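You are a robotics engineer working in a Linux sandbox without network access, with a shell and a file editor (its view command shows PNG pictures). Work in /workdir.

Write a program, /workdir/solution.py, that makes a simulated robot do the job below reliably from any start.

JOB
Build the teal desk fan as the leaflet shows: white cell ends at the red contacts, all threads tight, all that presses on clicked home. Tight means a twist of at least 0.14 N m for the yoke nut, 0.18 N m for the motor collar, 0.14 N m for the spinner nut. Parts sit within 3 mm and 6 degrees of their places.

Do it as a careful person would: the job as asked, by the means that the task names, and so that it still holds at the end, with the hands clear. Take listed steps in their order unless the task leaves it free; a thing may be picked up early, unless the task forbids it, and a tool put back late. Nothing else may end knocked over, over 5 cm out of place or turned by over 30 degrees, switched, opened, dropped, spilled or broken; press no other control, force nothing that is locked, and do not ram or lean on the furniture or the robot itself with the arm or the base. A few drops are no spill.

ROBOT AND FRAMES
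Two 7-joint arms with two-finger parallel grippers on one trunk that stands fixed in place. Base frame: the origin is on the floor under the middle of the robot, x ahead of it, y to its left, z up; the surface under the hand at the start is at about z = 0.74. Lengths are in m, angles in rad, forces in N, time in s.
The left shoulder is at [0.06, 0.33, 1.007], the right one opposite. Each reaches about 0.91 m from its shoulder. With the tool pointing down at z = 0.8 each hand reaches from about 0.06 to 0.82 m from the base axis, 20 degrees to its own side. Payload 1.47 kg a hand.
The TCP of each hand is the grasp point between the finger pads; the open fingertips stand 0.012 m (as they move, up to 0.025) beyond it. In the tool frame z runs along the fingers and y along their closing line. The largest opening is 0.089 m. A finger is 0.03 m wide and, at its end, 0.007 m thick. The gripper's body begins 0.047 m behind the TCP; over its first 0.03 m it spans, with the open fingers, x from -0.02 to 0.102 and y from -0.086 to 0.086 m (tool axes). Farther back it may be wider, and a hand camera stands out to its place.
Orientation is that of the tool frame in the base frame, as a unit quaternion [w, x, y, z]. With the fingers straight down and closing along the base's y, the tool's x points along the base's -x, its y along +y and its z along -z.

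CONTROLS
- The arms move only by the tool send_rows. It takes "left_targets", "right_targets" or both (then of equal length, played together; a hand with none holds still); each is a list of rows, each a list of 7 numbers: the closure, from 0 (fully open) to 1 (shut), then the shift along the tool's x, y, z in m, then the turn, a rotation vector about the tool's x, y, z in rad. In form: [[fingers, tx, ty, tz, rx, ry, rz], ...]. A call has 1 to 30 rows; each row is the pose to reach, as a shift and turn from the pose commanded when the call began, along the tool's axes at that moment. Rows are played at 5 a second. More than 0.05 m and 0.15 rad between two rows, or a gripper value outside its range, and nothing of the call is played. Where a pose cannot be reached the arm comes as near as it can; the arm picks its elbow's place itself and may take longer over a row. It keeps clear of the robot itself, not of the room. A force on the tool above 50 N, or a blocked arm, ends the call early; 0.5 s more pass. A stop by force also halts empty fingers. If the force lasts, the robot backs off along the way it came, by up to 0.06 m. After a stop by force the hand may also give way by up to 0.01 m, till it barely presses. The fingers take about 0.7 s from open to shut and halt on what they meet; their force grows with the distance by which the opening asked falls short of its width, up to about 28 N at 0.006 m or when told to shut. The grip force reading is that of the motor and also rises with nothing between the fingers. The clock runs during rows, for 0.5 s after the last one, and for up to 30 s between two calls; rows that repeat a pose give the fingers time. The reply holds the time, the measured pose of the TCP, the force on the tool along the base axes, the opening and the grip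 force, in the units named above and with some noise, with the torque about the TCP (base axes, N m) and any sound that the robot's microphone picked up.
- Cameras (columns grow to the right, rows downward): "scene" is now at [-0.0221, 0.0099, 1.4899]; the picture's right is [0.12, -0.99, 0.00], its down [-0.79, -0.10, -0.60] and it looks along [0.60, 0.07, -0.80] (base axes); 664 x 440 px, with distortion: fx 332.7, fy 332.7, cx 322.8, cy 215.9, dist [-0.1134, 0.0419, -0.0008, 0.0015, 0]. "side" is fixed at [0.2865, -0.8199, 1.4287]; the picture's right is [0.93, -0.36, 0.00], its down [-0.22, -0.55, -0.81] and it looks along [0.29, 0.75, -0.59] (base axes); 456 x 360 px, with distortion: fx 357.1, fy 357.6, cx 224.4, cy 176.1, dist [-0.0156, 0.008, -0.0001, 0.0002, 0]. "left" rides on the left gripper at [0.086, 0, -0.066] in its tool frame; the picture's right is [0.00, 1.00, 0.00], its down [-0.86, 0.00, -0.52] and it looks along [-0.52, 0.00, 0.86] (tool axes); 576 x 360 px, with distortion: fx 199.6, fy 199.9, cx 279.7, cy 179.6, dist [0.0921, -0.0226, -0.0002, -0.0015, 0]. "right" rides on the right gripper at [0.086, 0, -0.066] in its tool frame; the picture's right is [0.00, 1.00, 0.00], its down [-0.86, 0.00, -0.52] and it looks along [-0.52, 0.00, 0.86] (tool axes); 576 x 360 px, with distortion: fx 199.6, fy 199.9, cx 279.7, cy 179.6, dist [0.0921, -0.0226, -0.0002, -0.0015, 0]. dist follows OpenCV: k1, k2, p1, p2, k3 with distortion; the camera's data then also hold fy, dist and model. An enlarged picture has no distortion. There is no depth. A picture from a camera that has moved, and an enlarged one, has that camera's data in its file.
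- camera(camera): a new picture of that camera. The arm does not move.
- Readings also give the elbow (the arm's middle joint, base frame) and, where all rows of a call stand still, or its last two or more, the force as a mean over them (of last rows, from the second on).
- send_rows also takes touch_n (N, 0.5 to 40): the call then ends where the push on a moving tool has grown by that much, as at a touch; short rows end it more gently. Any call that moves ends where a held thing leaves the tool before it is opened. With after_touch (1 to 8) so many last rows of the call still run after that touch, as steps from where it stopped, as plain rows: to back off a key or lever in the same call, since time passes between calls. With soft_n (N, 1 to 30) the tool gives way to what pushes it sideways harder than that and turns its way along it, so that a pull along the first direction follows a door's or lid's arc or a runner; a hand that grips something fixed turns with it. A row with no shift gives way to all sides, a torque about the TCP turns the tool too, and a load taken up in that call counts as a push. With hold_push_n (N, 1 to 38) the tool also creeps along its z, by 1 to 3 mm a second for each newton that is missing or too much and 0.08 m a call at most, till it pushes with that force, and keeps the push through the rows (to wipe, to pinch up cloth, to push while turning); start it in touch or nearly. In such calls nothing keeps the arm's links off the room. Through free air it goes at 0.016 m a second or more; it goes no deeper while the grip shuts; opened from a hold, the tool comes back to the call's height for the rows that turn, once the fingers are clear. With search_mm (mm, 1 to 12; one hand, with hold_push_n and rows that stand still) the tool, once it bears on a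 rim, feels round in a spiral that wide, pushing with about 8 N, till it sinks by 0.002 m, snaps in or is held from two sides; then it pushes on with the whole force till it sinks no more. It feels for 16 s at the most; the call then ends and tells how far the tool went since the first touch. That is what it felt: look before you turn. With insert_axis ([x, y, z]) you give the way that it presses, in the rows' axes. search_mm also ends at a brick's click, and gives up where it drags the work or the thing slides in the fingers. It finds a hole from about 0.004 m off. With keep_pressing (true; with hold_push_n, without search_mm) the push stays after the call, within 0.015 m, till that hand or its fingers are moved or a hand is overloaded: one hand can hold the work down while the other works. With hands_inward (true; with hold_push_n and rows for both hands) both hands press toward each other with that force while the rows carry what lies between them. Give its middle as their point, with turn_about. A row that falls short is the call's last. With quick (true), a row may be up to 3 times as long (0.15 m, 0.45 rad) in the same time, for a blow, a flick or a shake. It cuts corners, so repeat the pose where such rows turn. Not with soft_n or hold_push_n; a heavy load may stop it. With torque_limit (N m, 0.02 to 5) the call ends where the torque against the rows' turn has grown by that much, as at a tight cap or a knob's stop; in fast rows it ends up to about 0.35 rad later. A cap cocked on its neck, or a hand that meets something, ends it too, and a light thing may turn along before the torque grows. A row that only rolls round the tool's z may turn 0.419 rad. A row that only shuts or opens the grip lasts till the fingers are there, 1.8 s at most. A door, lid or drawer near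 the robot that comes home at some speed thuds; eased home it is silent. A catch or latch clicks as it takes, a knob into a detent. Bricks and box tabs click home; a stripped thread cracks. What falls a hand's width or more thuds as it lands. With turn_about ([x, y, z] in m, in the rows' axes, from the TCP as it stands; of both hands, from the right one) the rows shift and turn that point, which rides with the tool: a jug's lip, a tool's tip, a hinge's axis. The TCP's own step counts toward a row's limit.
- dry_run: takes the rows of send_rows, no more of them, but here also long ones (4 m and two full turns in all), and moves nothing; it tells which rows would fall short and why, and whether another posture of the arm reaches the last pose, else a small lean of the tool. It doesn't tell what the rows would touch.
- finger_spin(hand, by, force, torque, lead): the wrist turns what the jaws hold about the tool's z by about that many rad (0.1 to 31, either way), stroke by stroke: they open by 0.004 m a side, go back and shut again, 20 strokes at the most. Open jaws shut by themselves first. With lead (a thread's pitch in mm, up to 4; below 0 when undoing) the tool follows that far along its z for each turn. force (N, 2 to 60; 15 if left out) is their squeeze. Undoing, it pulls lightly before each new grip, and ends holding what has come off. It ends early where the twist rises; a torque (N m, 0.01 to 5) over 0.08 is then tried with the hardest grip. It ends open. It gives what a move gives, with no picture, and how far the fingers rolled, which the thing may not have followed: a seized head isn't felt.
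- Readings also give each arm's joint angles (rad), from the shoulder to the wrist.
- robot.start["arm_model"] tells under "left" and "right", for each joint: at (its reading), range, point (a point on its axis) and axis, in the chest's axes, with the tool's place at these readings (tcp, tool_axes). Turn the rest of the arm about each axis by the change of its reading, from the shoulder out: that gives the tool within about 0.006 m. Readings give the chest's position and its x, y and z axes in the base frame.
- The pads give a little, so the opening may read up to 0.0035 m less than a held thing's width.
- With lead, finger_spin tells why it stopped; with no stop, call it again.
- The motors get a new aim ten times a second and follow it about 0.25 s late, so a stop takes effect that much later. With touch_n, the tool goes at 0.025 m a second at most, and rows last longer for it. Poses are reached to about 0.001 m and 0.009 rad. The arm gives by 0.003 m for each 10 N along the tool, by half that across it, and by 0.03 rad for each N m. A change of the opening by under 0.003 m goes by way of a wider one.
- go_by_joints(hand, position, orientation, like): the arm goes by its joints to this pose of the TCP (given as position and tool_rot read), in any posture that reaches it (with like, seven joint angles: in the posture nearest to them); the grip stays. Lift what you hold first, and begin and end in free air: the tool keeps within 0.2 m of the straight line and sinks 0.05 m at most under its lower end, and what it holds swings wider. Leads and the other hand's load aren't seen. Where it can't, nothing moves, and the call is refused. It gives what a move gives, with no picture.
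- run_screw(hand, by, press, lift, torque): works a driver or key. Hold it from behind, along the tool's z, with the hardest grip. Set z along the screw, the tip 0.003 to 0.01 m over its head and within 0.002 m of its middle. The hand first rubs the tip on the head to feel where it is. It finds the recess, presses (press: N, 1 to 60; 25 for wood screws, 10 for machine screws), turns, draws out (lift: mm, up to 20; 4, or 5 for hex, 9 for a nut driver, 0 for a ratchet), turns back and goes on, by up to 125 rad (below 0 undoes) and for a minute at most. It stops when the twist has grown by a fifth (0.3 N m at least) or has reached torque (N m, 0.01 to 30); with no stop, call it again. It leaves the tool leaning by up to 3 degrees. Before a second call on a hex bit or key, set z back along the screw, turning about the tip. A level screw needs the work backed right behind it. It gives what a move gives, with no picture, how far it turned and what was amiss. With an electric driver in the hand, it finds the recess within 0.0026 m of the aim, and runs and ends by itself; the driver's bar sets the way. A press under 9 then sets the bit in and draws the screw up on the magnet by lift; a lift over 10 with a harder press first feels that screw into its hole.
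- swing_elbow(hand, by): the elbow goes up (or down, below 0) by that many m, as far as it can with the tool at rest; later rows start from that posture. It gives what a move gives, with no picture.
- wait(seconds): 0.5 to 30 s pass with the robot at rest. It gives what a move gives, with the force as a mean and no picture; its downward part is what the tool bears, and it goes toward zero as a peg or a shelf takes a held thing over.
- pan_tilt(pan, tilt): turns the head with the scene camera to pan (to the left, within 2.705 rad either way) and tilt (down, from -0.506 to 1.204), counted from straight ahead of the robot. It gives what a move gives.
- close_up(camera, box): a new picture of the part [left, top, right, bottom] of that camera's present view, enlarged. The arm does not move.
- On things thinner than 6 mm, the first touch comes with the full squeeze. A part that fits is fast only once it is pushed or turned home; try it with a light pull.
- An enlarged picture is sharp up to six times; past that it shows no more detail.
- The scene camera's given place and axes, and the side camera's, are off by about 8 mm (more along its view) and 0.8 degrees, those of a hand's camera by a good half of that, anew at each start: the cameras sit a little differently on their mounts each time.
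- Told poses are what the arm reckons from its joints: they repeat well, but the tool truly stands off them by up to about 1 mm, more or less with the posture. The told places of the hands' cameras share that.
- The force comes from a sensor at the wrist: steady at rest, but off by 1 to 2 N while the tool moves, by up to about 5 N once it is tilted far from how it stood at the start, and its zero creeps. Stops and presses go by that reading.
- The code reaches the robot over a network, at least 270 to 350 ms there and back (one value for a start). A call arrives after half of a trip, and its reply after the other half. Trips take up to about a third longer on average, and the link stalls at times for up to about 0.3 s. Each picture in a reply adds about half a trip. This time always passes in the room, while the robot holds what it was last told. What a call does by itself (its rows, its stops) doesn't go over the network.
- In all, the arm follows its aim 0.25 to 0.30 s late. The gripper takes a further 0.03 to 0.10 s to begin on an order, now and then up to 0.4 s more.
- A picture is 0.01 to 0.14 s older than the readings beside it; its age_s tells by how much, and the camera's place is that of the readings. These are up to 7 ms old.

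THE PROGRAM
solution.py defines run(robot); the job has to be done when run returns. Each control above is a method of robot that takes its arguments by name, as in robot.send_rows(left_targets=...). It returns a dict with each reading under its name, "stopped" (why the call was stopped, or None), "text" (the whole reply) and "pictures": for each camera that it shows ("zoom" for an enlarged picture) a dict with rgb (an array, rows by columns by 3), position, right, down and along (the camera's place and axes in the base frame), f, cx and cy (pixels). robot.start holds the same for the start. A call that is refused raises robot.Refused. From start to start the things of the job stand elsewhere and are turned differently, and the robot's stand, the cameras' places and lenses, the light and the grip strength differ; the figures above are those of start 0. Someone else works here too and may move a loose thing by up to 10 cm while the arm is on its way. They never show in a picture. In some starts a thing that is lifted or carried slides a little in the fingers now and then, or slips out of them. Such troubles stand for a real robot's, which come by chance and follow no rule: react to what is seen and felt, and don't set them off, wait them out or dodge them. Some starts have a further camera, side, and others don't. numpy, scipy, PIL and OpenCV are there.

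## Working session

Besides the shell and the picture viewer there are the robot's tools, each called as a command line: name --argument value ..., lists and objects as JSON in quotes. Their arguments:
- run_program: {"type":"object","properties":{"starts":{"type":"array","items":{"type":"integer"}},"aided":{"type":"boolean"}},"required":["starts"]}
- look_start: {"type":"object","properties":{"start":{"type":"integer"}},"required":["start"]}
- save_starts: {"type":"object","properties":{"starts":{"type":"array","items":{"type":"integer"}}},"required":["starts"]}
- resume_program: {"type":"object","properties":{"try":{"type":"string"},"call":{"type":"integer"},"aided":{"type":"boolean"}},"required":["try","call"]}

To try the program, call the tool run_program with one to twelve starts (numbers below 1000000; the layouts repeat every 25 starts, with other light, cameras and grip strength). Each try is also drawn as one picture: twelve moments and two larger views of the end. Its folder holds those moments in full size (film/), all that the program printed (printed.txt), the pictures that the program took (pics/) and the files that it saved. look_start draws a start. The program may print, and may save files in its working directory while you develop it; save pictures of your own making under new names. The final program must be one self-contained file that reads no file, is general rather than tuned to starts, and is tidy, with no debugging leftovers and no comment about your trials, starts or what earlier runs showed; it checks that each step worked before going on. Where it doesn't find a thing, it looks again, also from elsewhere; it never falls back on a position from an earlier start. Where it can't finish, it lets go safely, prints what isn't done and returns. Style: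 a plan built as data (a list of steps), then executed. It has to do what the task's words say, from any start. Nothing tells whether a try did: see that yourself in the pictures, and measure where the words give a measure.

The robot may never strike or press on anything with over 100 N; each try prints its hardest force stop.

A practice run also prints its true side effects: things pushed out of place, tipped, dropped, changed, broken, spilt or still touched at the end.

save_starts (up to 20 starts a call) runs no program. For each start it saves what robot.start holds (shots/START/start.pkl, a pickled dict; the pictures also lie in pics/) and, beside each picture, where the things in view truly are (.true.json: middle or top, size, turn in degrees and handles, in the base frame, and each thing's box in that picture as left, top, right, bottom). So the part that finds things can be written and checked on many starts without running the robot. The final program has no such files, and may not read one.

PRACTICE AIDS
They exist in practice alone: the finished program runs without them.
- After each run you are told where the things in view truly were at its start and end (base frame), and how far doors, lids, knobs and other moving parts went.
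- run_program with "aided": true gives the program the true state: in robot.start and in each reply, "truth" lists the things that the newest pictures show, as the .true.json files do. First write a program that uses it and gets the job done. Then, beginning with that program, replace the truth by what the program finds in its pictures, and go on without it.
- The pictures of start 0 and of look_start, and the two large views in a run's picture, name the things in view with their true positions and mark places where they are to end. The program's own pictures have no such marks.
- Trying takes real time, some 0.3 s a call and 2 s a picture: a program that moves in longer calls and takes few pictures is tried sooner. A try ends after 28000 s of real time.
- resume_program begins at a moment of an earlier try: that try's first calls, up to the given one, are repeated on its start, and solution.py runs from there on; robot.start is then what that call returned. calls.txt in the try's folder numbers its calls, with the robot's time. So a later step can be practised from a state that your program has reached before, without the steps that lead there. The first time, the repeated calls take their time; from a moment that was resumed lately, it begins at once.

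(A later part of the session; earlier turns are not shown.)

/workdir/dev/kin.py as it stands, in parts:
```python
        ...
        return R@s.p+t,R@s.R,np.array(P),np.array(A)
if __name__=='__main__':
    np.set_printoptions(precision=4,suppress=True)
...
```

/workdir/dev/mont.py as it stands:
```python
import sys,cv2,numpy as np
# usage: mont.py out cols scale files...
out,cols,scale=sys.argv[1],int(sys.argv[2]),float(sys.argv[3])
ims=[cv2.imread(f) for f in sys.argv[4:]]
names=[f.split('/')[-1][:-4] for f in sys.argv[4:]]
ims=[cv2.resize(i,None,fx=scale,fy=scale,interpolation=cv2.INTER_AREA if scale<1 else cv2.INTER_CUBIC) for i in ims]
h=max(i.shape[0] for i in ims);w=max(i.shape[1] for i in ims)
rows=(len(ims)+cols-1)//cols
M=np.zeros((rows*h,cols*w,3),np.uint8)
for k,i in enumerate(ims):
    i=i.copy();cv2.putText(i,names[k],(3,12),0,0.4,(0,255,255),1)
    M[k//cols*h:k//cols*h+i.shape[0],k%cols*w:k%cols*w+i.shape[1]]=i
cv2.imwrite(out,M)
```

```bash
cd /workdir; cat > dev/px.py <<'E'
import json,numpy as np,cv2
def load(f):
    c=json.load(open(f+'.json'))
    for k in ('position','right','down','along'): c[k]=np.array(c[k])
    c['rgb']=cv2.imread(f+'.png')[...,::-1].copy()
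    return c
def hit(c,u,v,z):
    d=c['along']+c['right']*(u-c['cx'])/c['f']+c['down']*(v-c['cy'])/c['f']
    return c['position']+d*(z-c['position'][2])/d[2]
E
python3 - <<'E'
import sys; sys.path.insert(0,'dev')
from px import *
c=load('runs/003_start3/pics/017_zoom')
for n,u,v,z in (('spinner',171,120,.752),('cap',429,197,.75),('rack',358,358,.745),('collar',119,418,.755),('nut',87,124,.756),('knob',225,400,.754)): print(n,hit(c,u,v,z).round(3))
c=load('runs/003_start3/pics/015_zoom')
print(hit(c,210,112,.76).round(3), hit(c,410,92,.74).round(3))
c=load('runs/003_start3/pics/014_zoom')
print(hit(c,75,390,.74).round(3),hit(c,580,397,.74).round(3))
E
cat > dev/base.py <<'E'
import numpy as np, cv2, pickle, time, os
from scipy.spatial.transform import Rotation as Rot

def qmat(q):
    return Rot.from_quat([q[1], q[2], q[3], q[0]]).as_matrix()
def matq(R):
    x, y, z, w = Rot.from_matrix(R).as_quat()
    return [float(w), float(x), float(y), float(z)]
def rv(w): return Rot.from_rotvec(w).as_matrix()
def down(yaw=0.0, pitch=0.0):
    "yaw: azimuth of the tool's x (camera side)"
    return rv([0,0,yaw]) @ np.diag([1.0,-1.0,-1.0]) @ rv([0,pitch,0])
CAM_P=np.array([0.086,0,-0.066]); CAM_R=np.array([[0,1,0],[-0.8559,0,-0.5171],[-0.5171,0,0.8559]]).T
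class Kin:
    def __init__(s, side):
        y=0.33 if side=='left' else -0.33; u=-1 if side=='left' else 1
        s.pt=np.array([[.06,y,1.007],[.06,y,1.007],[.06,y,1.3],[.1125,y,1.3],[.035,y,1.6425],[.035,y,1.6425],[-.041,y,1.7395]])
        s.ax=np.array([[0,0,u],[0,1,0]]*3+[[0,0,u]],float); s.u=u
        s.p=np.array([-.041,y,1.8894]); s.R=np.diag([-1.,-1,1])
        s.lim=np.array([[-3.05433, 3.05433], [-2.02458, 2.05949], [-3.05433, 3.05433], [-0.05236, 3.15905], [-3.05433, 3.05433], [-1.65806, 3.10669], [-3.05433, 3.05433]])
    def fk(s,q):
        R=np.eye(3);t=np.zeros(3);P=[];A=[]
        for i in range(7):
            p=R@s.pt[i]+t;a=R@s.ax[i];P.append(p);A.append(a)
            Q=rv(a*q[i]);R=Q@R;t=Q@(t-p)+p
        return R@s.p+t,R@s.R,np.array(P),np.array(A)
    def ik(s,p,R):
        az=np.arctan2(*(p-s.pt[0])[1::-1]); yaw=np.arctan2(R[1,0],R[0,0])
        q=np.array([s.u*az,0.2,0,1.7,0,1.24,-s.u*((yaw-az+np.pi)%(2*np.pi)-np.pi)])
        free=[0,1,3,4,5,6]
        for it in range(60):
            p1,R1,P,A=s.fk(q); e=np.r_[p-p1,0.3*Rot.from_matrix(R@R1.T).as_rotvec()]
            if np.linalg.norm(e)<1e-4: return q
            J=np.vstack([np.cross(A,p1-P).T,0.3*A.T])[:,free]
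            d=np.linalg.solve(J.T@J+1e-4*np.eye(6),J.T@e); q[free]+=d*min(1,0.4/np.abs(d).max())
        return None

class Arm:
    def __init__(s, robot, side):
        s.r, s.side = robot, side; s.k=Kin(side)
        s.sync(robot.start); s.g = 0.0
    def sync(s,o):
        s.p = np.array(o[s.side + '_position']); s.R = qmat(o[s.side + '_tool_rot']); s.q=np.array(o[s.side+'_joint angles'])
    def jgo(s,p,R):
        q=s.k.ik(np.array(p,float),R)
        if q is None or abs(q[6])>3.0: print('unreachable',p,q); return None
        t=time.time()
        o=s.r.go_by_joints(hand=s.side,position=[float(x) for x in p],orientation=matq(R),like=[float(x) for x in q])
        s.sync(o); print('jgo',np.round(p,3),'err',np.round(s.p-p,4),'q',q.round(2),s.q.round(2),'clock',o['clock'],'real',round(time.time()-t,1),o['stopped'])
        s.p=np.array(p,float);s.R=R
        return o
    def go(s, p=None, R=None, g=None, step=0.045, **kw):
        p = s.p if p is None else np.array(p, float); R = s.R if R is None else R
        if g is not None: s.g = g
        while True:
            d = s.R.T @ (p - s.p); w = Rot.from_matrix(s.R.T @ R).as_rotvec()
            n = int(max(1, np.ceil(np.linalg.norm(d) / step), np.ceil(np.linalg.norm(w) / 0.14)))
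            m = min(n, 30)
            rows = [[s.g, *map(float, d * (i + 1) / n), *map(float, w * (i + 1) / n)] for i in range(m)]
            out = s.r.send_rows(**{s.side + '_targets': rows}, **kw)
            s.p = s.p + s.R @ d * m / n; s.R = s.R @ Rot.from_rotvec(w * m / n).as_matrix()
            s.q=np.array(out[s.side+'_joint angles'])
            if out['stopped']:
                print('STOP', out['stopped']); s.sync(out)
                return out
            if m == n: return out
    def shot(s,target,rad,tag=''):
        d=CAM_R.T@(s.R.T@(np.array(target)-s.p)-CAM_P)
        x,y=d[:2]/d[2]; r=x*x+y*y; g=1+0.0921*r-0.0226*r*r
        u,v=279.7+199.6*x*g,179.6+199.9*y*g; h=199.6*rad/d[2]*np.sqrt(1+r)*g
        b=[max(0,u-h),max(0,v-h),min(576,u+h),min(360,v+h)]
        t=time.time()
        o=s.r.close_up(camera=s.side,box=[int(round(x)) for x in b])
        c=o['pictures']['zoom']; print('shot',tag,np.round(b),c['rgb'].shape,c['f'],'real',round(time.time()-t,1))
        return c
    def view(s,target,h,yaw,off,rad,tag='',pitch=0.0):
        R=down(yaw,pitch); x=np.array([np.cos(yaw),np.sin(yaw),0])
        p=np.array(target)+h*(np.array([0,0,1])+x*np.tan(off))-R@CAM_P
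        if s.jgo(p,R) is None: return None
        return s.shot(target,rad,tag)
E
cat dev/base.py > solution.py; cat >> solution.py <<'E'
def run(robot):
    print(os.getcwd(), os.listdir('.'), os.path.exists('/workdir/dev/base.py'))
    L, R = Arm(robot, 'left'), Arm(robot, 'right')
    o=L.jgo([0.33,0.36,1.08],down(0.0)); print(o['text'])
    o=R.jgo([0.33,-0.36,1.08],down(0.0))
    S=[]
    def keep(tag,arm,c):
        if c is not None: S.append((tag,arm.side,c,arm.p.copy(),arm.R.copy(),arm.q.copy()))
    B=[0.597,-0.029,0.75]; d=np.radians
    for arm,sg in ((R,1),(L,-1)):
        for h,yaw,off in ((0.2,30,10),(0.2,100,10),(0.2,170,10),(0.2,-40,10),(0.2,-110,10),(0.17,-110,35),(0.17,170,35),(0.17,100,35),(0.17,10,35),(0.3,170,20)):
            keep('base',arm,arm.view(B,h,d(yaw*sg),d(off),0.09,'base'))
        arm.jgo([0.33,-0.36*sg,1.08],down(0.0))
    pickle.dump(S,open('S.pkl','wb'))
E
```

```text
spinner [ 0.79  -0.015  0.752]
cap [ 0.707 -0.238  0.75 ]
rack [ 0.535 -0.165  0.745]
collar [0.462 0.017 0.755]
nut [0.776 0.061 0.756]
knob [ 0.484 -0.061  0.754]
[0.769 0.434 0.76 ] [0.829 0.263 0.74 ]
[0.825 0.26  0.74 ] [ 0.842 -0.248  0.74 ]
```

run_program --starts '[3]'

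```text
start 3: the program ran to its end; ended at 90 s after 44 calls; force stops 0; side effects: none; picture: runs/004_start3/film.png
truly, at the start (base frame, m): desk fan base middle [0.597, -0.029, 0.75], turned -88.0 degrees; steel weight middle [0.668, -0.178, 0.75], turned -53.0 degrees; steel weight middle [0.399, -0.113, 0.75], turned -110.0 degrees; fan yoke middle [0.796, -0.363, 0.795], turned -91.0 degrees; fan drum middle [0.711, 0.195, 0.766], turned 77.0 degrees; fan motor middle [0.692, -0.331, 0.767], turned 160.0 degrees; desk fan impeller middle [0.429, 0.361, 0.749], turned -150.0 degrees; fan cell middle [0.477, -0.263, 0.749], turned -30.0 degrees; fan cell middle [0.591, -0.322, 0.749], turned -40.0 degrees; dial board middle [0.737, -0.506, 0.758], turned 66.0 degrees; base shell middle [0.478, 0.134, 0.765], turned -4.0 degrees; control knob middle [0.487, -0.073, 0.747], turned 128.0 degrees; control knob middle [0.702, -0.054, 0.747], turned -23.0 degrees; yoke nut middle [0.777, 0.043, 0.748], turned -147.0 degrees; pivot clip middle [0.548, -0.403, 0.747], turned 119.0 degrees; pivot clip middle [0.581, -0.506, 0.747], turned 158.0 degrees
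truly, at the end (base frame, m): desk fan base middle [0.597, -0.029, 0.75], turned -88.0 degrees; steel weight middle [0.668, -0.178, 0.75], turned -53.0 degrees; steel weight middle [0.399, -0.113, 0.75], turned -110.0 degrees; fan yoke middle [0.796, -0.363, 0.795], turned -91.0 degrees; fan drum middle [0.711, 0.195, 0.766], turned 77.0 degrees; fan motor middle [0.692, -0.331, 0.767], turned 160.0 degrees; desk fan impeller middle [0.429, 0.361, 0.749], turned -150.0 degrees; fan cell middle [0.477, -0.263, 0.749], turned -30.0 degrees; fan cell middle [0.591, -0.322, 0.749], turned -40.0 degrees; dial board middle [0.737, -0.506, 0.758], turned 66.0 degrees; base shell middle [0.478, 0.134, 0.765], turned -4.0 degrees; control knob middle [0.487, -0.073, 0.747], turned 128.0 degrees; control knob middle [0.702, -0.054, 0.747], turned -23.0 degrees; yoke nut middle [0.777, 0.043, 0.748], turned -147.0 degrees; pivot clip middle [0.548, -0.403, 0.747], turned 119.0 degrees; pivot clip middle [0.581, -0.506, 0.747], turned 158.0 degrees
0.01  2.32  0.    1.52 -0.12] clock 47.9 real 3.6 None
jgo [ 0.553 -0.004  0.884] err [0.0003 0.0008 0.0003] q [0.59 0.5  0.   1.61 0.   1.03 0.07] [ 0.58  0.5   0.02  1.61 -0.01  1.04  0.08] clock 51.1 real 3.4 None
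shot base [177.   0. 383. 204.] (358, 576, 3) 368.2 real 1.2
jgo [0.606 0.021 0.884] err [-0.0001  0.0005 -0.0002] q [ 0.52  0.61  0.    1.43 -0.    1.1  -1.23] [ 0.5   0.61  0.01  1.43 -0.01  1.1  -1.22] clock 54.9 real 3.1 None
shot base [177.   0. 383. 204.] (358, 576, 3) 368.2 real 1.8
jgo [ 0.647 -0.02   0.884] err [-0.0004 -0.0005 -0.0005] q [ 0.54  0.87  0.    1.    0.    1.27 -2.43] [ 0.53  0.87  0.02  1.   -0.01  1.28 -2.42] clock 57.8 real 2.1 None
shot base [177.   0. 383. 204.] (358, 576, 3) 368.2 real 1.3
jgo [ 0.558 -0.062  0.884] err [-0.0005  0.0002  0.0002] q [0.67 0.63 0.   1.39 0.   1.12 1.36] [ 0.68  0.63 -0.02  1.4   0.01  1.11  1.36] clock 63.6 real 3.4 None
shot base [177.   0. 383. 204.] (358, 576, 3) 368.2 real 1.7
jgo [ 0.614 -0.077  0.884] err [-0.0003  0.0003  0.0004] q [0.63 0.89 0.   0.96 0.   1.29 2.55] [ 0.65  0.89 -0.03  0.95  0.02  1.3   2.54] clock 66.4 real 1.9 None
shot base [177.   0. 383. 204.] (358, 576, 3) 368.2 real 1.7
jgo [0.586 0.002 0.854] err [-0.0001  0.0005  0.0003] q [0.56 0.61 0.   1.51 0.   1.01 2.48] [ 0.55  0.61  0.    1.51 -0.    1.02  2.48] clock 68.6 real 1.5 None
shot base [193. 106. 367. 280.] (358, 576, 3) 418.9 real 1.4
jgo [ 0.564 -0.035  0.854] err [-0.0005 -0.0004 -0.0001] q [ 0.63  0.62  0.    1.5   0.    1.02 -2.34] [ 0.6   0.62  0.03  1.5  -0.02  1.02 -2.33] clock 75.5 real 5.5 None
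shot base [193. 106. 367. 280.] (358, 576, 3) 418.9 real 1.8
jgo [ 0.591 -0.062  0.854] err [-0.0005  0.0003 -0.0006] q [ 0.64  0.77  0.    1.25 -0.    1.12 -1.11] [ 0.62  0.77  0.03  1.25 -0.02  1.12 -1.1 ] clock 78.4 real 2.0 None
shot base [193. 106. 367. 280.] (358, 576, 3) 418.9 real 1.2
jgo [ 0.63  -0.035  0.854] err [-0.0001 -0.0002  0.0005] q [0.57 0.85 0.   1.12 0.   1.17 0.4 ] [0.57 0.85 0.   1.12 0.   1.18 0.4 ] clock 81.6 real 1.8 None
shot base [193. 106. 367. 280.] (358, 576, 3) 418.9 real 1.6
jgo [ 0.574 -0.033  0.984] err [-0.0005  0.0005 -0.0002] q [ 0.61  0.57  0.    1.21  0.    1.36 -2.35] [ 0.58  0.56  0.05  1.22 -0.03  1.36 -2.34] clock 86.1 real 3.9 None
shot base [221.  81. 338. 199.] (358, 576, 3) 617.8 real 1.1
jgo [0.33 0.36 1.08] err [-0.0005  0.0002 -0.0002] q [-0.11 -0.7   0.    2.32 -0.    1.53 -0.11] [-0.11 -0.71 -0.    2.32  0.    1.53 -0.11] clock 90.3 real 2.4 None
```

```bash
cd /workdir; head -50 runs/004_start3/printed.txt | cut -c1-220; ls runs/004_start3; python3 dev/mont.py v/a.png 2 1 $(ls runs/004_start3/pics/*zoom.png | sed -n '1p;3p;6p;7p;8p;9p')
```

```text
/workdir/runs/004_start3 ['.link', 'solution.py', 'printed.txt', 'pics'] True
jgo [0.33 0.36 1.08] err [-0.0006 -0.0002  0.0004] q [-0.11 -0.7   0.    2.32 -0.    1.53 -0.11] [-0.11 -0.71 -0.    2.32  0.    1.53 -0.11] clock 3.8 real 4.0 None
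clock: 3.8
left_position: [0.3294, 0.3598, 1.0804]
left_tool_rot: [0.001, 1.0, 0.001, 0.001]
left_wrist_force: [0.0, 0.1, 0.0]
left_wrist_torque: [-0.02, -0.01, 0.0]
left_finger_gap: 0.0889
left_grip_force: 0.1
left_joint angles: [-0.106, -0.707, -0.002, 2.32, 0.0, 1.527, -0.108]
left_elbow: [-0.0903, 0.314, 1.2638]
right_position: [0.4071, -0.2205, 1.0478]
right_tool_rot: [0.0, 0.001, 1.0, -0.001]
right_wrist_force: [-0.2, 0.2, 0.0]
right_wrist_torque: [-0.05, -0.03, 0.0]
right_finger_gap: 0.0889
right_grip_force: 0.1
right_joint angles: [1.363, -0.627, -0.799, 2.169, -0.438, 1.452, -2.416]
right_elbow: [0.067, -0.4769, 1.266]
chest position: [0.0001, -0.0001, 1.007]
chest axes: [[1.0, 0.0, 0.0], [0.0, 1.0, 0.0], [0.0, 0.0, 1.0]]
head pan, tilt: [0.056, 0.918]
jgo [ 0.33 -0.36  1.08] err [ 0.     -0.0003 -0.0003] q [-0.11 -0.7   0.    2.32 -0.    1.53 -0.11] [-0.1  -0.71 -0.01  2.32  0.    1.52 -0.11] clock 7.5 real 3.3 None
jgo [ 0.553 -0.054  0.884] err [-0.0001  0.0004 -0.0005] q [ 0.51  0.4   0.    1.77  0.    0.98 -0.01] [ 0.49  0.4   0.02  1.76 -0.01  0.98 -0.  ] clock 9.8 real 3.0 None
shot base [177.   0. 383. 204.] (358, 576, 3) 368.2 real 1.3
jgo [ 0.606 -0.079  0.884] err [-0.0002  0.0001 -0.0001] q [ 0.43  0.51  0.    1.58 -0.    1.04 -1.31] [ 0.41  0.52  0.03  1.58 -0.01  1.04 -1.3 ] clock 12.7 real 1.7 None
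shot base [177.   0. 383. 204.] (358, 576, 3) 368.2 real 1.8
jgo [ 0.647 -0.038  0.884] err [-0.0001 -0.0001  0.    ] q [ 0.46  0.73  0.    1.24 -0.    1.18 -2.51] [ 0.46  0.73  0.    1.24 -0.    1.18 -2.5 ] clock 15.6 real 2.2 None
shot base [177.   0. 383. 204.] (358, 576, 3) 368.2 real 1.3
jgo [0.558 0.004 0.884] err [-0.0002  0.0002  0.0002] q [0.59 0.51 0.   1.59 0.   1.04 1.29] [ 0.61  0.51 -0.03  1.59  0.02  1.04  1.28] clock 21.4 real 3.8 None
shot base [177.   0. 383. 204.] (358, 576, 3) 368.2 real 1.7
jgo [0.614 0.019 0.884] err [0.0004 0.     0.0003] q [ 0.56  0.72  0.    1.25 -0.    1.17  2.48] [ 0.57  0.73 -0.02  1.24  0.02  1.18  2.47] clock 24.2 real 1.8 None
shot base [177.   0. 383. 204.] (358, 576, 3) 368.2 real 1.2
jgo [ 0.586 -0.06   0.854] err [-0.0005 -0.0002  0.0001] q [ 0.47  0.52  0.    1.67 -0.    0.95  2.39] [0.48 0.52 0.   1.67 0.   0.96 2.4 ] clock 26.2 real 1.6 None
shot base [193. 106. 367. 280.] (358, 576, 3) 418.9 real 1.3
jgo [ 0.564 -0.023  0.854] err [-0.0005 -0.      0.0002] q [ 0.55  0.52  0.    1.67  0.    0.95 -2.42] [ 0.51  0.52  0.05  1.67 -0.03  0.95 -2.4 ] clock 33.1 real 5.3 None
shot base [193. 106. 367. 280.] (358, 576, 3) 418.9 real 1.8
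jgo [0.591 0.004 0.854] err [0.0002 0.0005 0.0005] q [ 0.56  0.64  0.    1.47 -0.    1.03 -1.18] [ 0.55  0.64  0.02  1.46 -0.02  1.03 -1.18] clock 36.0 real 2.2 None
shot base [193. 106. 367. 280.] (358, 576, 3) 418.9 real 1.1
jgo [ 0.63  -0.023  0.854] err [ 0.0001 -0.0001 -0.0001] q [0.49 0.72 0.   1.34 0.   1.08 0.32] [ 0.5   0.72 -0.01  1.34  0.01  1.09  0.31] clock 39.2 real 1.8 None
shot base [193. 106. 367. 280.] (358, 576, 3) 418.9 real 1.5
jgo [ 0.574 -0.025  0.984] err [-0.0004 -0.0003  0.0002] q [ 0.54  0.44  0.    1.41  0.    1.29 -2.43] [ 0.5   0.43  0.04  1.42 -0.02  1.28 -2.42] clock 43.8 real 3.0 None
shot base [221.  81. 338. 199.] (358, 576, 3) 617.8 real 1.3
jgo [ 0.33 -0.36  1.08] err [-0.0004  0.0002 -0.0004] q [-0.11 -0.7   0.    2.32 -0.    1.53 -0.11] [-0.13 -0.71  0.01  2.32  0.    1.52 -0.12] clock 47.9 real 3.6 None
jgo [ 0.553 -0.004  0.884] err [0.0003 0.0008 0.0003] q [0.59 0.5  0.   1.61 0.   1.03 0.07] [ 0.58  0.5   0.02  1.61 -0.01  1.04  0.08] clock 51.1 real 3.4 None
shot base [177.   0. 383. 204.] (358, 576, 3) 368.2 real 1.2
jgo [0.606 0.021 0.884] err [-0.0001  0.0005 -0.0002] q [ 0.52  0.61  0.    1.43 -0.    1.1  -1.23] [ 0.5   0.61  0.01  1.43 -0.01  1.1  -1.22] clock 54.9 real 3.1 None
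shot base [177.   0. 383. 204.] (358, 576, 3) 368.2 real 1.8
jgo [ 0.647 -0.02   0.884] err [-0.0004 -0.0005 -0.0005] q [ 0.54  0.87  0.    1.    0.    1.27 -2.43] [ 0.53  0.87  0.02  1.   -0.01  1.28 -2.42] clock 57.8 real 2.1 None
shot base [177.   0. 383. 204.] (358, 576, 3) 368.2 real 1.3
S.pkl
calls.txt
film
film.png
pics
printed.txt
solution.py
```

View /workdir/v/a.png

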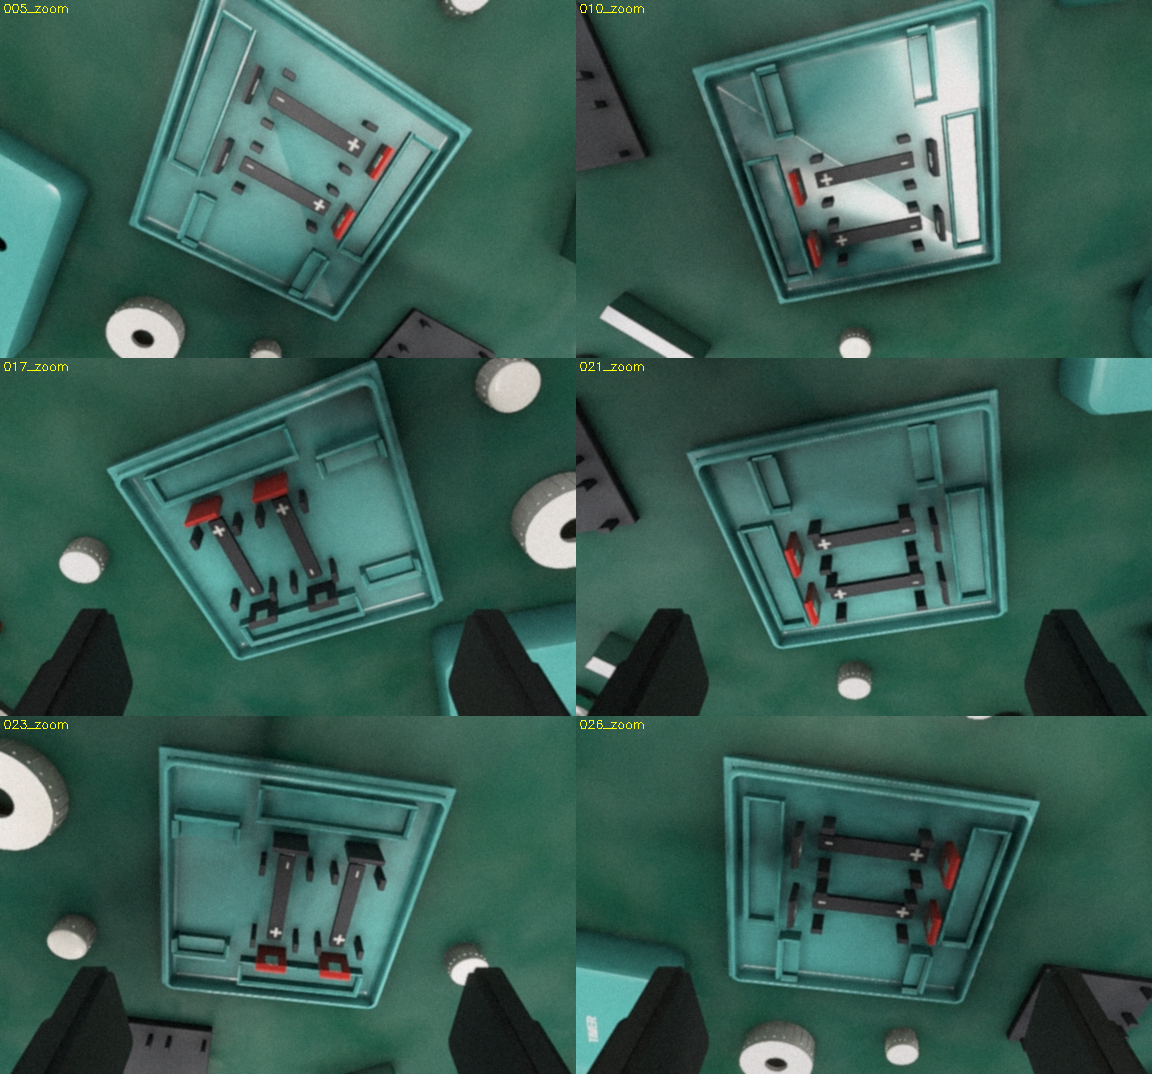

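```bash
cd /workdir; P=runs/003_start3/pics; python3 dev/mont.py v/a.png 3 0.8 $P/005_zoom.png $P/006_zoom.png $P/007_zoom.png $P/008_zoom.png $P/009_zoom.png $P/010_zoom.png $P/011_zoom.png $P/012_zoom.png $P/013_zoom.png
cat dev/base.py > solution.py; cat >> solution.py <<'E'
def run(robot):
    L, R = Arm(robot, 'left'), Arm(robot, 'right')
    o=L.jgo([0.33,0.36,1.08],down(0.0))
    o=R.jgo([0.33,-0.36,1.08],down(0.0))
    S=[]
    def keep(tag,arm,c):
        if c is not None: S.append((tag,arm.side,c,arm.p.copy(),arm.R.copy(),arm.q.copy()))
    d=np.radians
    def three(arm,tag,P,rad,h,yaws,offs=(5,35,50),hs=None):
        for k,(y,o) in enumerate(zip(yaws,offs)):
            keep(tag,arm,arm.view(P,h,d(y),d(o),rad,tag))
    three(R,'knob',[0.487,-0.073,0.748],0.016,0.14,(100,10,-80))
    three(R,'collar',[0.462,0.003,0.748],0.028,0.14,(100,-80,-20))
    three(R,'weight',[0.399,-0.113,0.75],0.04,0.14,(100,10,-80))
    three(R,'rack',[0.535,-0.177,0.748],0.045,0.14,(100,10,-80))
    three(R,'cell',[0.477,-0.263,0.749],0.04,0.14,(100,10,-80))
    three(R,'clip',[0.548,-0.403,0.747],0.02,0.135,(119,29,119,-61,-151),(5,50,50,50,50))
    R.jgo([0.55,-0.4,0.95],down(-1.2))
    three(R,'motor',[0.692,-0.331,0.767],0.036,0.16,(-150,160,-110,110),(5,40,45,45))
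    three(R,'board',[0.737,-0.506,0.755],0.046,0.17,(160,156,110,-170),(10,45,45,30))
    three(R,'cap',[0.707,-0.25,0.745],0.024,0.17,(170,150,-120),(10,45,40))
    R.jgo([0.55,-0.3,1.0],down(2.0))
    three(R,'yoke',[0.796,-0.363,0.795],0.10,0.21,(160,130,-150,-130),(35,40,45,45))
    three(R,'yoketop',[0.796,-0.435,0.84],0.022,0.16,(160,130,-130),(35,45,45))
    three(R,'yokemid',[0.796,-0.363,0.745],0.025,0.26,(160,130),(25,35))
    R.jgo([0.33,-0.36,1.08],down(0.0))
    three(L,'impeller',[0.429,0.361,0.75],0.065,0.16,(-90,0,-140,-60),(5,35,50,50))
    three(L,'hub',[0.429,0.361,0.752],0.02,0.14,(-90,-20),(0,45))
    three(L,'shell',[0.478,0.134,0.765],0.09,0.2,(-90,0,90,-170),(10,35,45,45))
    three(L,'stud',[0.478,0.148,0.778],0.02,0.14,(-170,-90,0),(5,45,50))
    three(L,'drum',[0.711,0.195,0.77],0.09,0.2,(170,-160,-110,120),(10,35,45,45))
    three(L,'drumhub',[0.711,0.195,0.75],0.03,0.19,(170,-150),(2,20))
    three(L,'trun',[0.711-0.016,0.195-0.071,0.775],0.02,0.16,(-170,-120,170),(10,45,45))
    three(L,'nut',[0.777,0.043,0.75],0.02,0.17,(175,140),(35,48))
    three(L,'spinner',[0.79,-0.03,0.748],0.02,0.17,(175,140),(45,50))
    L.jgo([0.55,0.3,1.0],down(-2.0))
    three(L,'grille',[0.769,0.422,0.752],0.075,0.19,(-150,-120,-160),(15,35,48))
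    three(L,'ghub',[0.769,0.422,0.757],0.03,0.17,(-150,-120),(15,40))
    L.jgo([0.33,0.36,1.08],down(0.0))
    pickle.dump(S,open('S.pkl','wb'))
E
```

```text
(no output)
```

View /workdir/v/a.png

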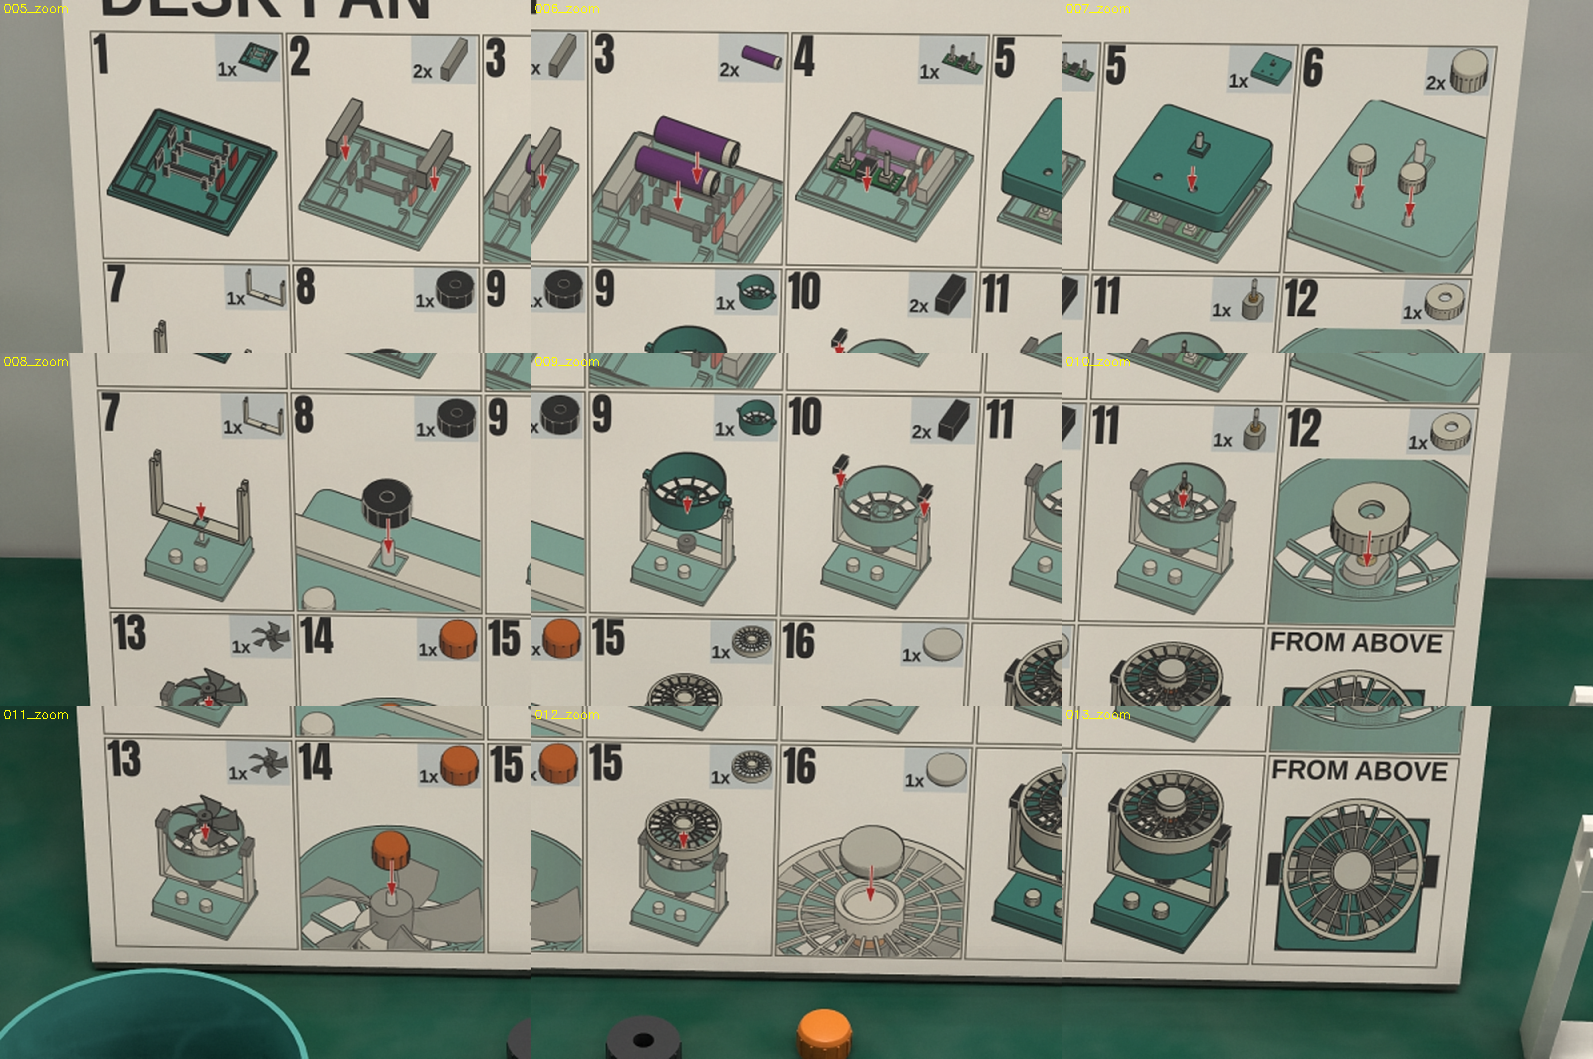

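run_program --starts '[3]' --aided true

```text
start 3: the program ran to its end; ended at 265 s after 127 calls; force stops 0; side effects: none; picture: runs/005_start3/film.png
truly, at the start (base frame, m): desk fan base middle [0.597, -0.029, 0.75], turned -88.0 degrees; steel weight middle [0.668, -0.178, 0.75], turned -53.0 degrees; steel weight middle [0.399, -0.113, 0.75], turned -110.0 degrees; fan yoke middle [0.796, -0.363, 0.795], turned -91.0 degrees; fan drum middle [0.711, 0.195, 0.766], turned 77.0 degrees; fan motor middle [0.692, -0.331, 0.767], turned 160.0 degrees; desk fan impeller middle [0.429, 0.361, 0.749], turned -150.0 degrees; fan cell middle [0.477, -0.263, 0.749], turned -30.0 degrees; fan cell middle [0.591, -0.322, 0.749], turned -40.0 degrees; dial board middle [0.737, -0.506, 0.758], turned 66.0 degrees; base shell middle [0.478, 0.134, 0.765], turned -4.0 degrees; control knob middle [0.487, -0.073, 0.747], turned 128.0 degrees; control knob middle [0.702, -0.054, 0.747], turned -23.0 degrees; yoke nut middle [0.777, 0.043, 0.748], turned -147.0 degrees; pivot clip middle [0.548, -0.403, 0.747], turned 119.0 degrees; pivot clip middle [0.581, -0.506, 0.747], turned 158.0 degrees
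truly, at the end (base frame, m): desk fan base middle [0.597, -0.029, 0.75], turned -88.0 degrees; steel weight middle [0.668, -0.178, 0.75], turned -53.0 degrees; steel weight middle [0.399, -0.113, 0.75], turned -110.0 degrees; fan yoke middle [0.708, -0.229, 0.767], turned -94.0 degrees; fan drum middle [0.711, 0.195, 0.766], turned 77.0 degrees; fan motor middle [0.692, -0.331, 0.767], turned 160.0 degrees; desk fan impeller middle [0.429, 0.361, 0.749], turned -150.0 degrees; fan cell middle [0.477, -0.263, 0.749], turned -30.0 degrees; fan cell middle [0.591, -0.322, 0.749], turned -40.0 degrees; dial board middle [0.737, -0.506, 0.758], turned 66.0 degrees; base shell middle [0.478, 0.134, 0.765], turned -4.0 degrees; control knob middle [0.487, -0.073, 0.747], turned 128.0 degrees; control knob middle [0.702, -0.054, 0.747], turned -23.0 degrees; yoke nut middle [0.777, 0.043, 0.748], turned -147.0 degrees; pivot clip middle [0.548, -0.403, 0.747], turned 119.0 degrees; pivot clip middle [0.581, -0.506, 0.747], turned 158.0 degrees
[0.78915932 0.1812184  0.874     ] None
jgo [0.726 0.203 0.874] err [ 0.     -0.0003  0.0006] q [ 0.19  0.84  0.    1.08 -0.    1.23 -2.43] [ 0.17  0.84  0.04  1.08 -0.03  1.23 -2.41] clock 232.7 real 4.7 None
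shot drumhub [249. 109. 311. 171.] (358, 576, 3) 1170.2 real 1.6
unreachable [0.75190976 0.13403473 0.869     ] None
jgo [0.658 0.06  0.869] err [-0.0003 -0.0001 -0.0001] q [ 0.42  0.74  0.    1.26  0.    1.14 -1.67] [ 0.43  0.74 -0.01  1.26  0.    1.14 -1.67] clock 235.1 real 1.7 None
shot trun [261. 210. 299. 248.] (358, 576, 3) 1915.8 real 1.0
jgo [0.622 0.137 0.869] err [-0.0003  0.0001  0.0001] q [ 0.33  0.51  0.    1.64  0.    1.   -2.99] [ 0.31  0.51  0.02  1.64 -0.01  0.99 -2.97] clock 238.1 real 1.6 None
shot trun [261. 210. 299. 248.] (358, 576, 3) 1915.8 real 0.9
unreachable [0.74409043 0.04587921 0.854     ] None
jgo [0.698 0.109 0.854] err [-0.      0.0001  0.0003] q [ 0.33  0.84  0.    1.13 -0.    1.17  2.78] [ 0.35  0.84 -0.03  1.13  0.03  1.17  2.76] clock 246.0 real 4.1 None
shot nut [262. 223. 297. 258.] (358, 576, 3) 2097.4 real 1.4
unreachable [ 0.70631965 -0.02267892  0.852     ] None
jgo [0.701 0.045 0.852] err [ 0.0004  0.0002 -0.0002] q [ 0.42  1.    0.    0.86 -0.    1.28  2.86] [ 0.43  1.   -0.03  0.86  0.03  1.28  2.85] clock 247.8 real 0.9 None
shot spinner [263. 232. 297. 266.] (358, 576, 3) 2170.9 real 0.8
jgo [0.55 0.3  1.  ] err [-0.0001 -0.0001 -0.0002] q [ 0.06  0.05  0.    1.89  0.    1.21 -1.94] [-0.01  0.05  0.07  1.89 -0.    1.2  -1.94] clock 254.7 real 3.4 None
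unreachable [0.79938853 0.43954483 0.876     ] None
jgo [0.745 0.381 0.876] err [-0.0001  0.0003 -0.0002] q [-0.07  0.89  0.    0.98  0.    1.27 -2.17] [-0.08  0.9   0.01  0.96 -0.    1.28 -2.17] clock 256.8 real 1.1 None
shot grille [215. 128. 345. 258.] (358, 576, 3) 557.0 real 0.9
jgo [0.652 0.379 0.876] err [-0.0003  0.0001 -0.0002] q [-0.08  0.5   0.    1.63  0.    1.01 -2.88] [-0.1   0.5   0.02  1.63 -0.01  1.01 -2.87] clock 259.1 real 1.1 None
shot grille [222. 183. 338. 299.] (358, 576, 3) 635.5 real 1.3
unreachable [0.80402955 0.44222432 0.861     ] None
jgo [0.741 0.373 0.861] err [ 0.      0.0001 -0.0012] q [-0.06  0.87  0.    1.06  0.    1.21 -2.16] [-0.06  0.87 -0.01  1.06  0.01  1.21 -2.16] clock 261.4 real 1.1 None
shot ghub [252. 183. 307. 239.] (358, 576, 3) 1290.5 real 1.0
jgo [0.33 0.36 1.08] err [ 0.     -0.0001  0.0001] q [-0.11 -0.7   0.    2.32 -0.    1.53 -0.11] [-0.11 -0.71  0.    2.32 -0.    1.52 -0.11] clock 265.3 real 1.9 None
```

```bash
cd /workdir; cat > dev/show.py <<'E'
import sys,pickle,cv2,numpy as np
def mont(ims,cols,out,scale=1):
    ims=[cv2.resize(i,None,fx=scale,fy=scale,interpolation=cv2.INTER_AREA if scale<1 else cv2.INTER_CUBIC) if scale!=1 else i for i in ims]
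    h=max(i.shape[0] for i in ims);w=max(i.shape[1] for i in ims)
    rows=(len(ims)+cols-1)//cols
    M=np.zeros((rows*h,min(cols,len(ims))*w,3),np.uint8)
    for k,i in enumerate(ims): M[k//cols*h:k//cols*h+i.shape[0],k%cols*w:k%cols*w+i.shape[1]]=i
    cv2.imwrite(out,M)
def lab(i,t):
    i=np.ascontiguousarray(i);cv2.putText(i,str(t),(3,13),0,0.45,(0,255,255),1);return i
if __name__=='__main__':
    S=pickle.load(open(sys.argv[1],'rb'));tags=sys.argv[2].split(',')
    mont([lab(s[2]['rgb'][:,109:467,::-1],f'{k} {s[0]}') for k,s in enumerate(S) if s[0] in tags],int(sys.argv[3]),'/workdir/v/a.png')
E
python3 -c "
import pickle
print([(k,s[0]) for k,s in enumerate(pickle.load(open('runs/005_start3/S.pkl','rb')))])"
python3 dev/show.py runs/005_start3/S.pkl knob,collar,weight,rack,cell,clip 4
```

```text
[(0, 'knob'), (1, 'knob'), (2, 'knob'), (3, 'collar'), (4, 'collar'), (5, 'collar'), (6, 'weight'), (7, 'weight'), (8, 'weight'), (9, 'rack'), (10, 'rack'), (11, 'rack'), (12, 'cell'), (13, 'cell'), (14, 'cell'), (15, 'clip'), (16, 'clip'), (17, 'clip'), (18, 'clip'), (19, 'clip'), (20, 'motor'), (21, 'motor'), (22, 'motor'), (23, 'motor'), (24, 'board'), (25, 'board'), (26, 'board'), (27, 'cap'), (28, 'cap'), (29, 'cap'), (30, 'yoke'), (31, 'yoke'), (32, 'yoke'), (33, 'yoke'), (34, 'yoketop'), (35, 'yokemid'), (36, 'impeller'), (37, 'impeller'), (38, 'impeller'), (39, 'impeller'), (40, 'hub'), (41, 'hub'), (42, 'shell'), (43, 'shell'), (44, 'shell'), (45, 'shell'), (46, 'stud'), (47, 'stud'), (48, 'stud'), (49, 'drum'), (50, 'drum'), (51, 'drum'), (52, 'drumhub'), (53, 'trun'), (54, 'trun'), (55, 'nut'), (56, 'spinner'), (57, 'grille'), (58, 'grille'), (59, 'ghub')]
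```

View /workdir/v/a.png

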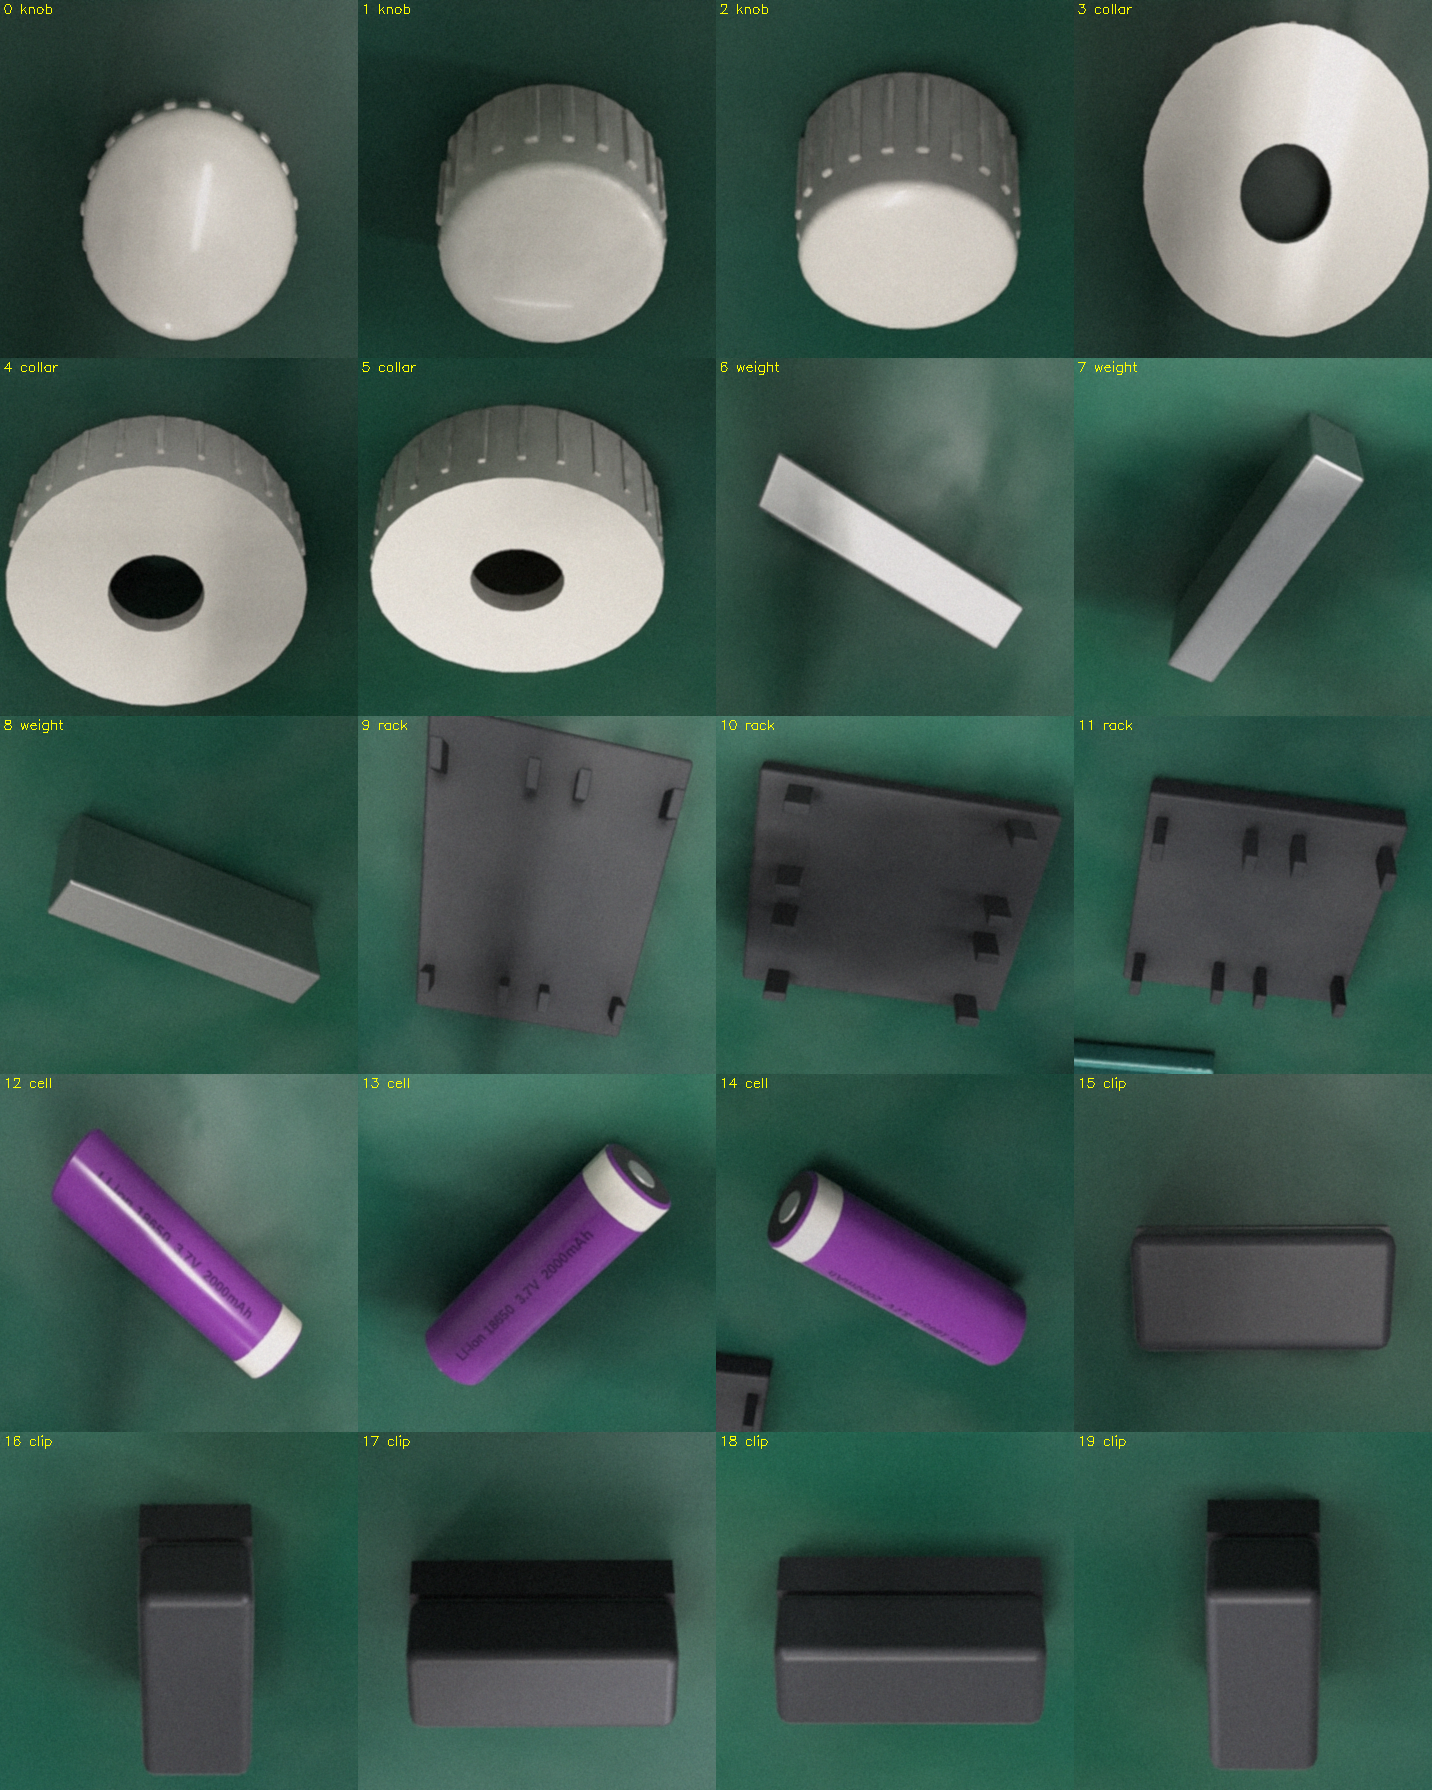

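```bash
cd /workdir; python3 dev/show.py runs/005_start3/S.pkl motor,board,cap,yoke,yoketop,yokemid,impeller 4; cp v/a.png v/b.png;  python3 dev/show.py runs/005_start3/S.pkl hub,shell,stud,drum,drumhub,trun,nut,spinner,grille,ghub 4
```

```text
(no output)
```

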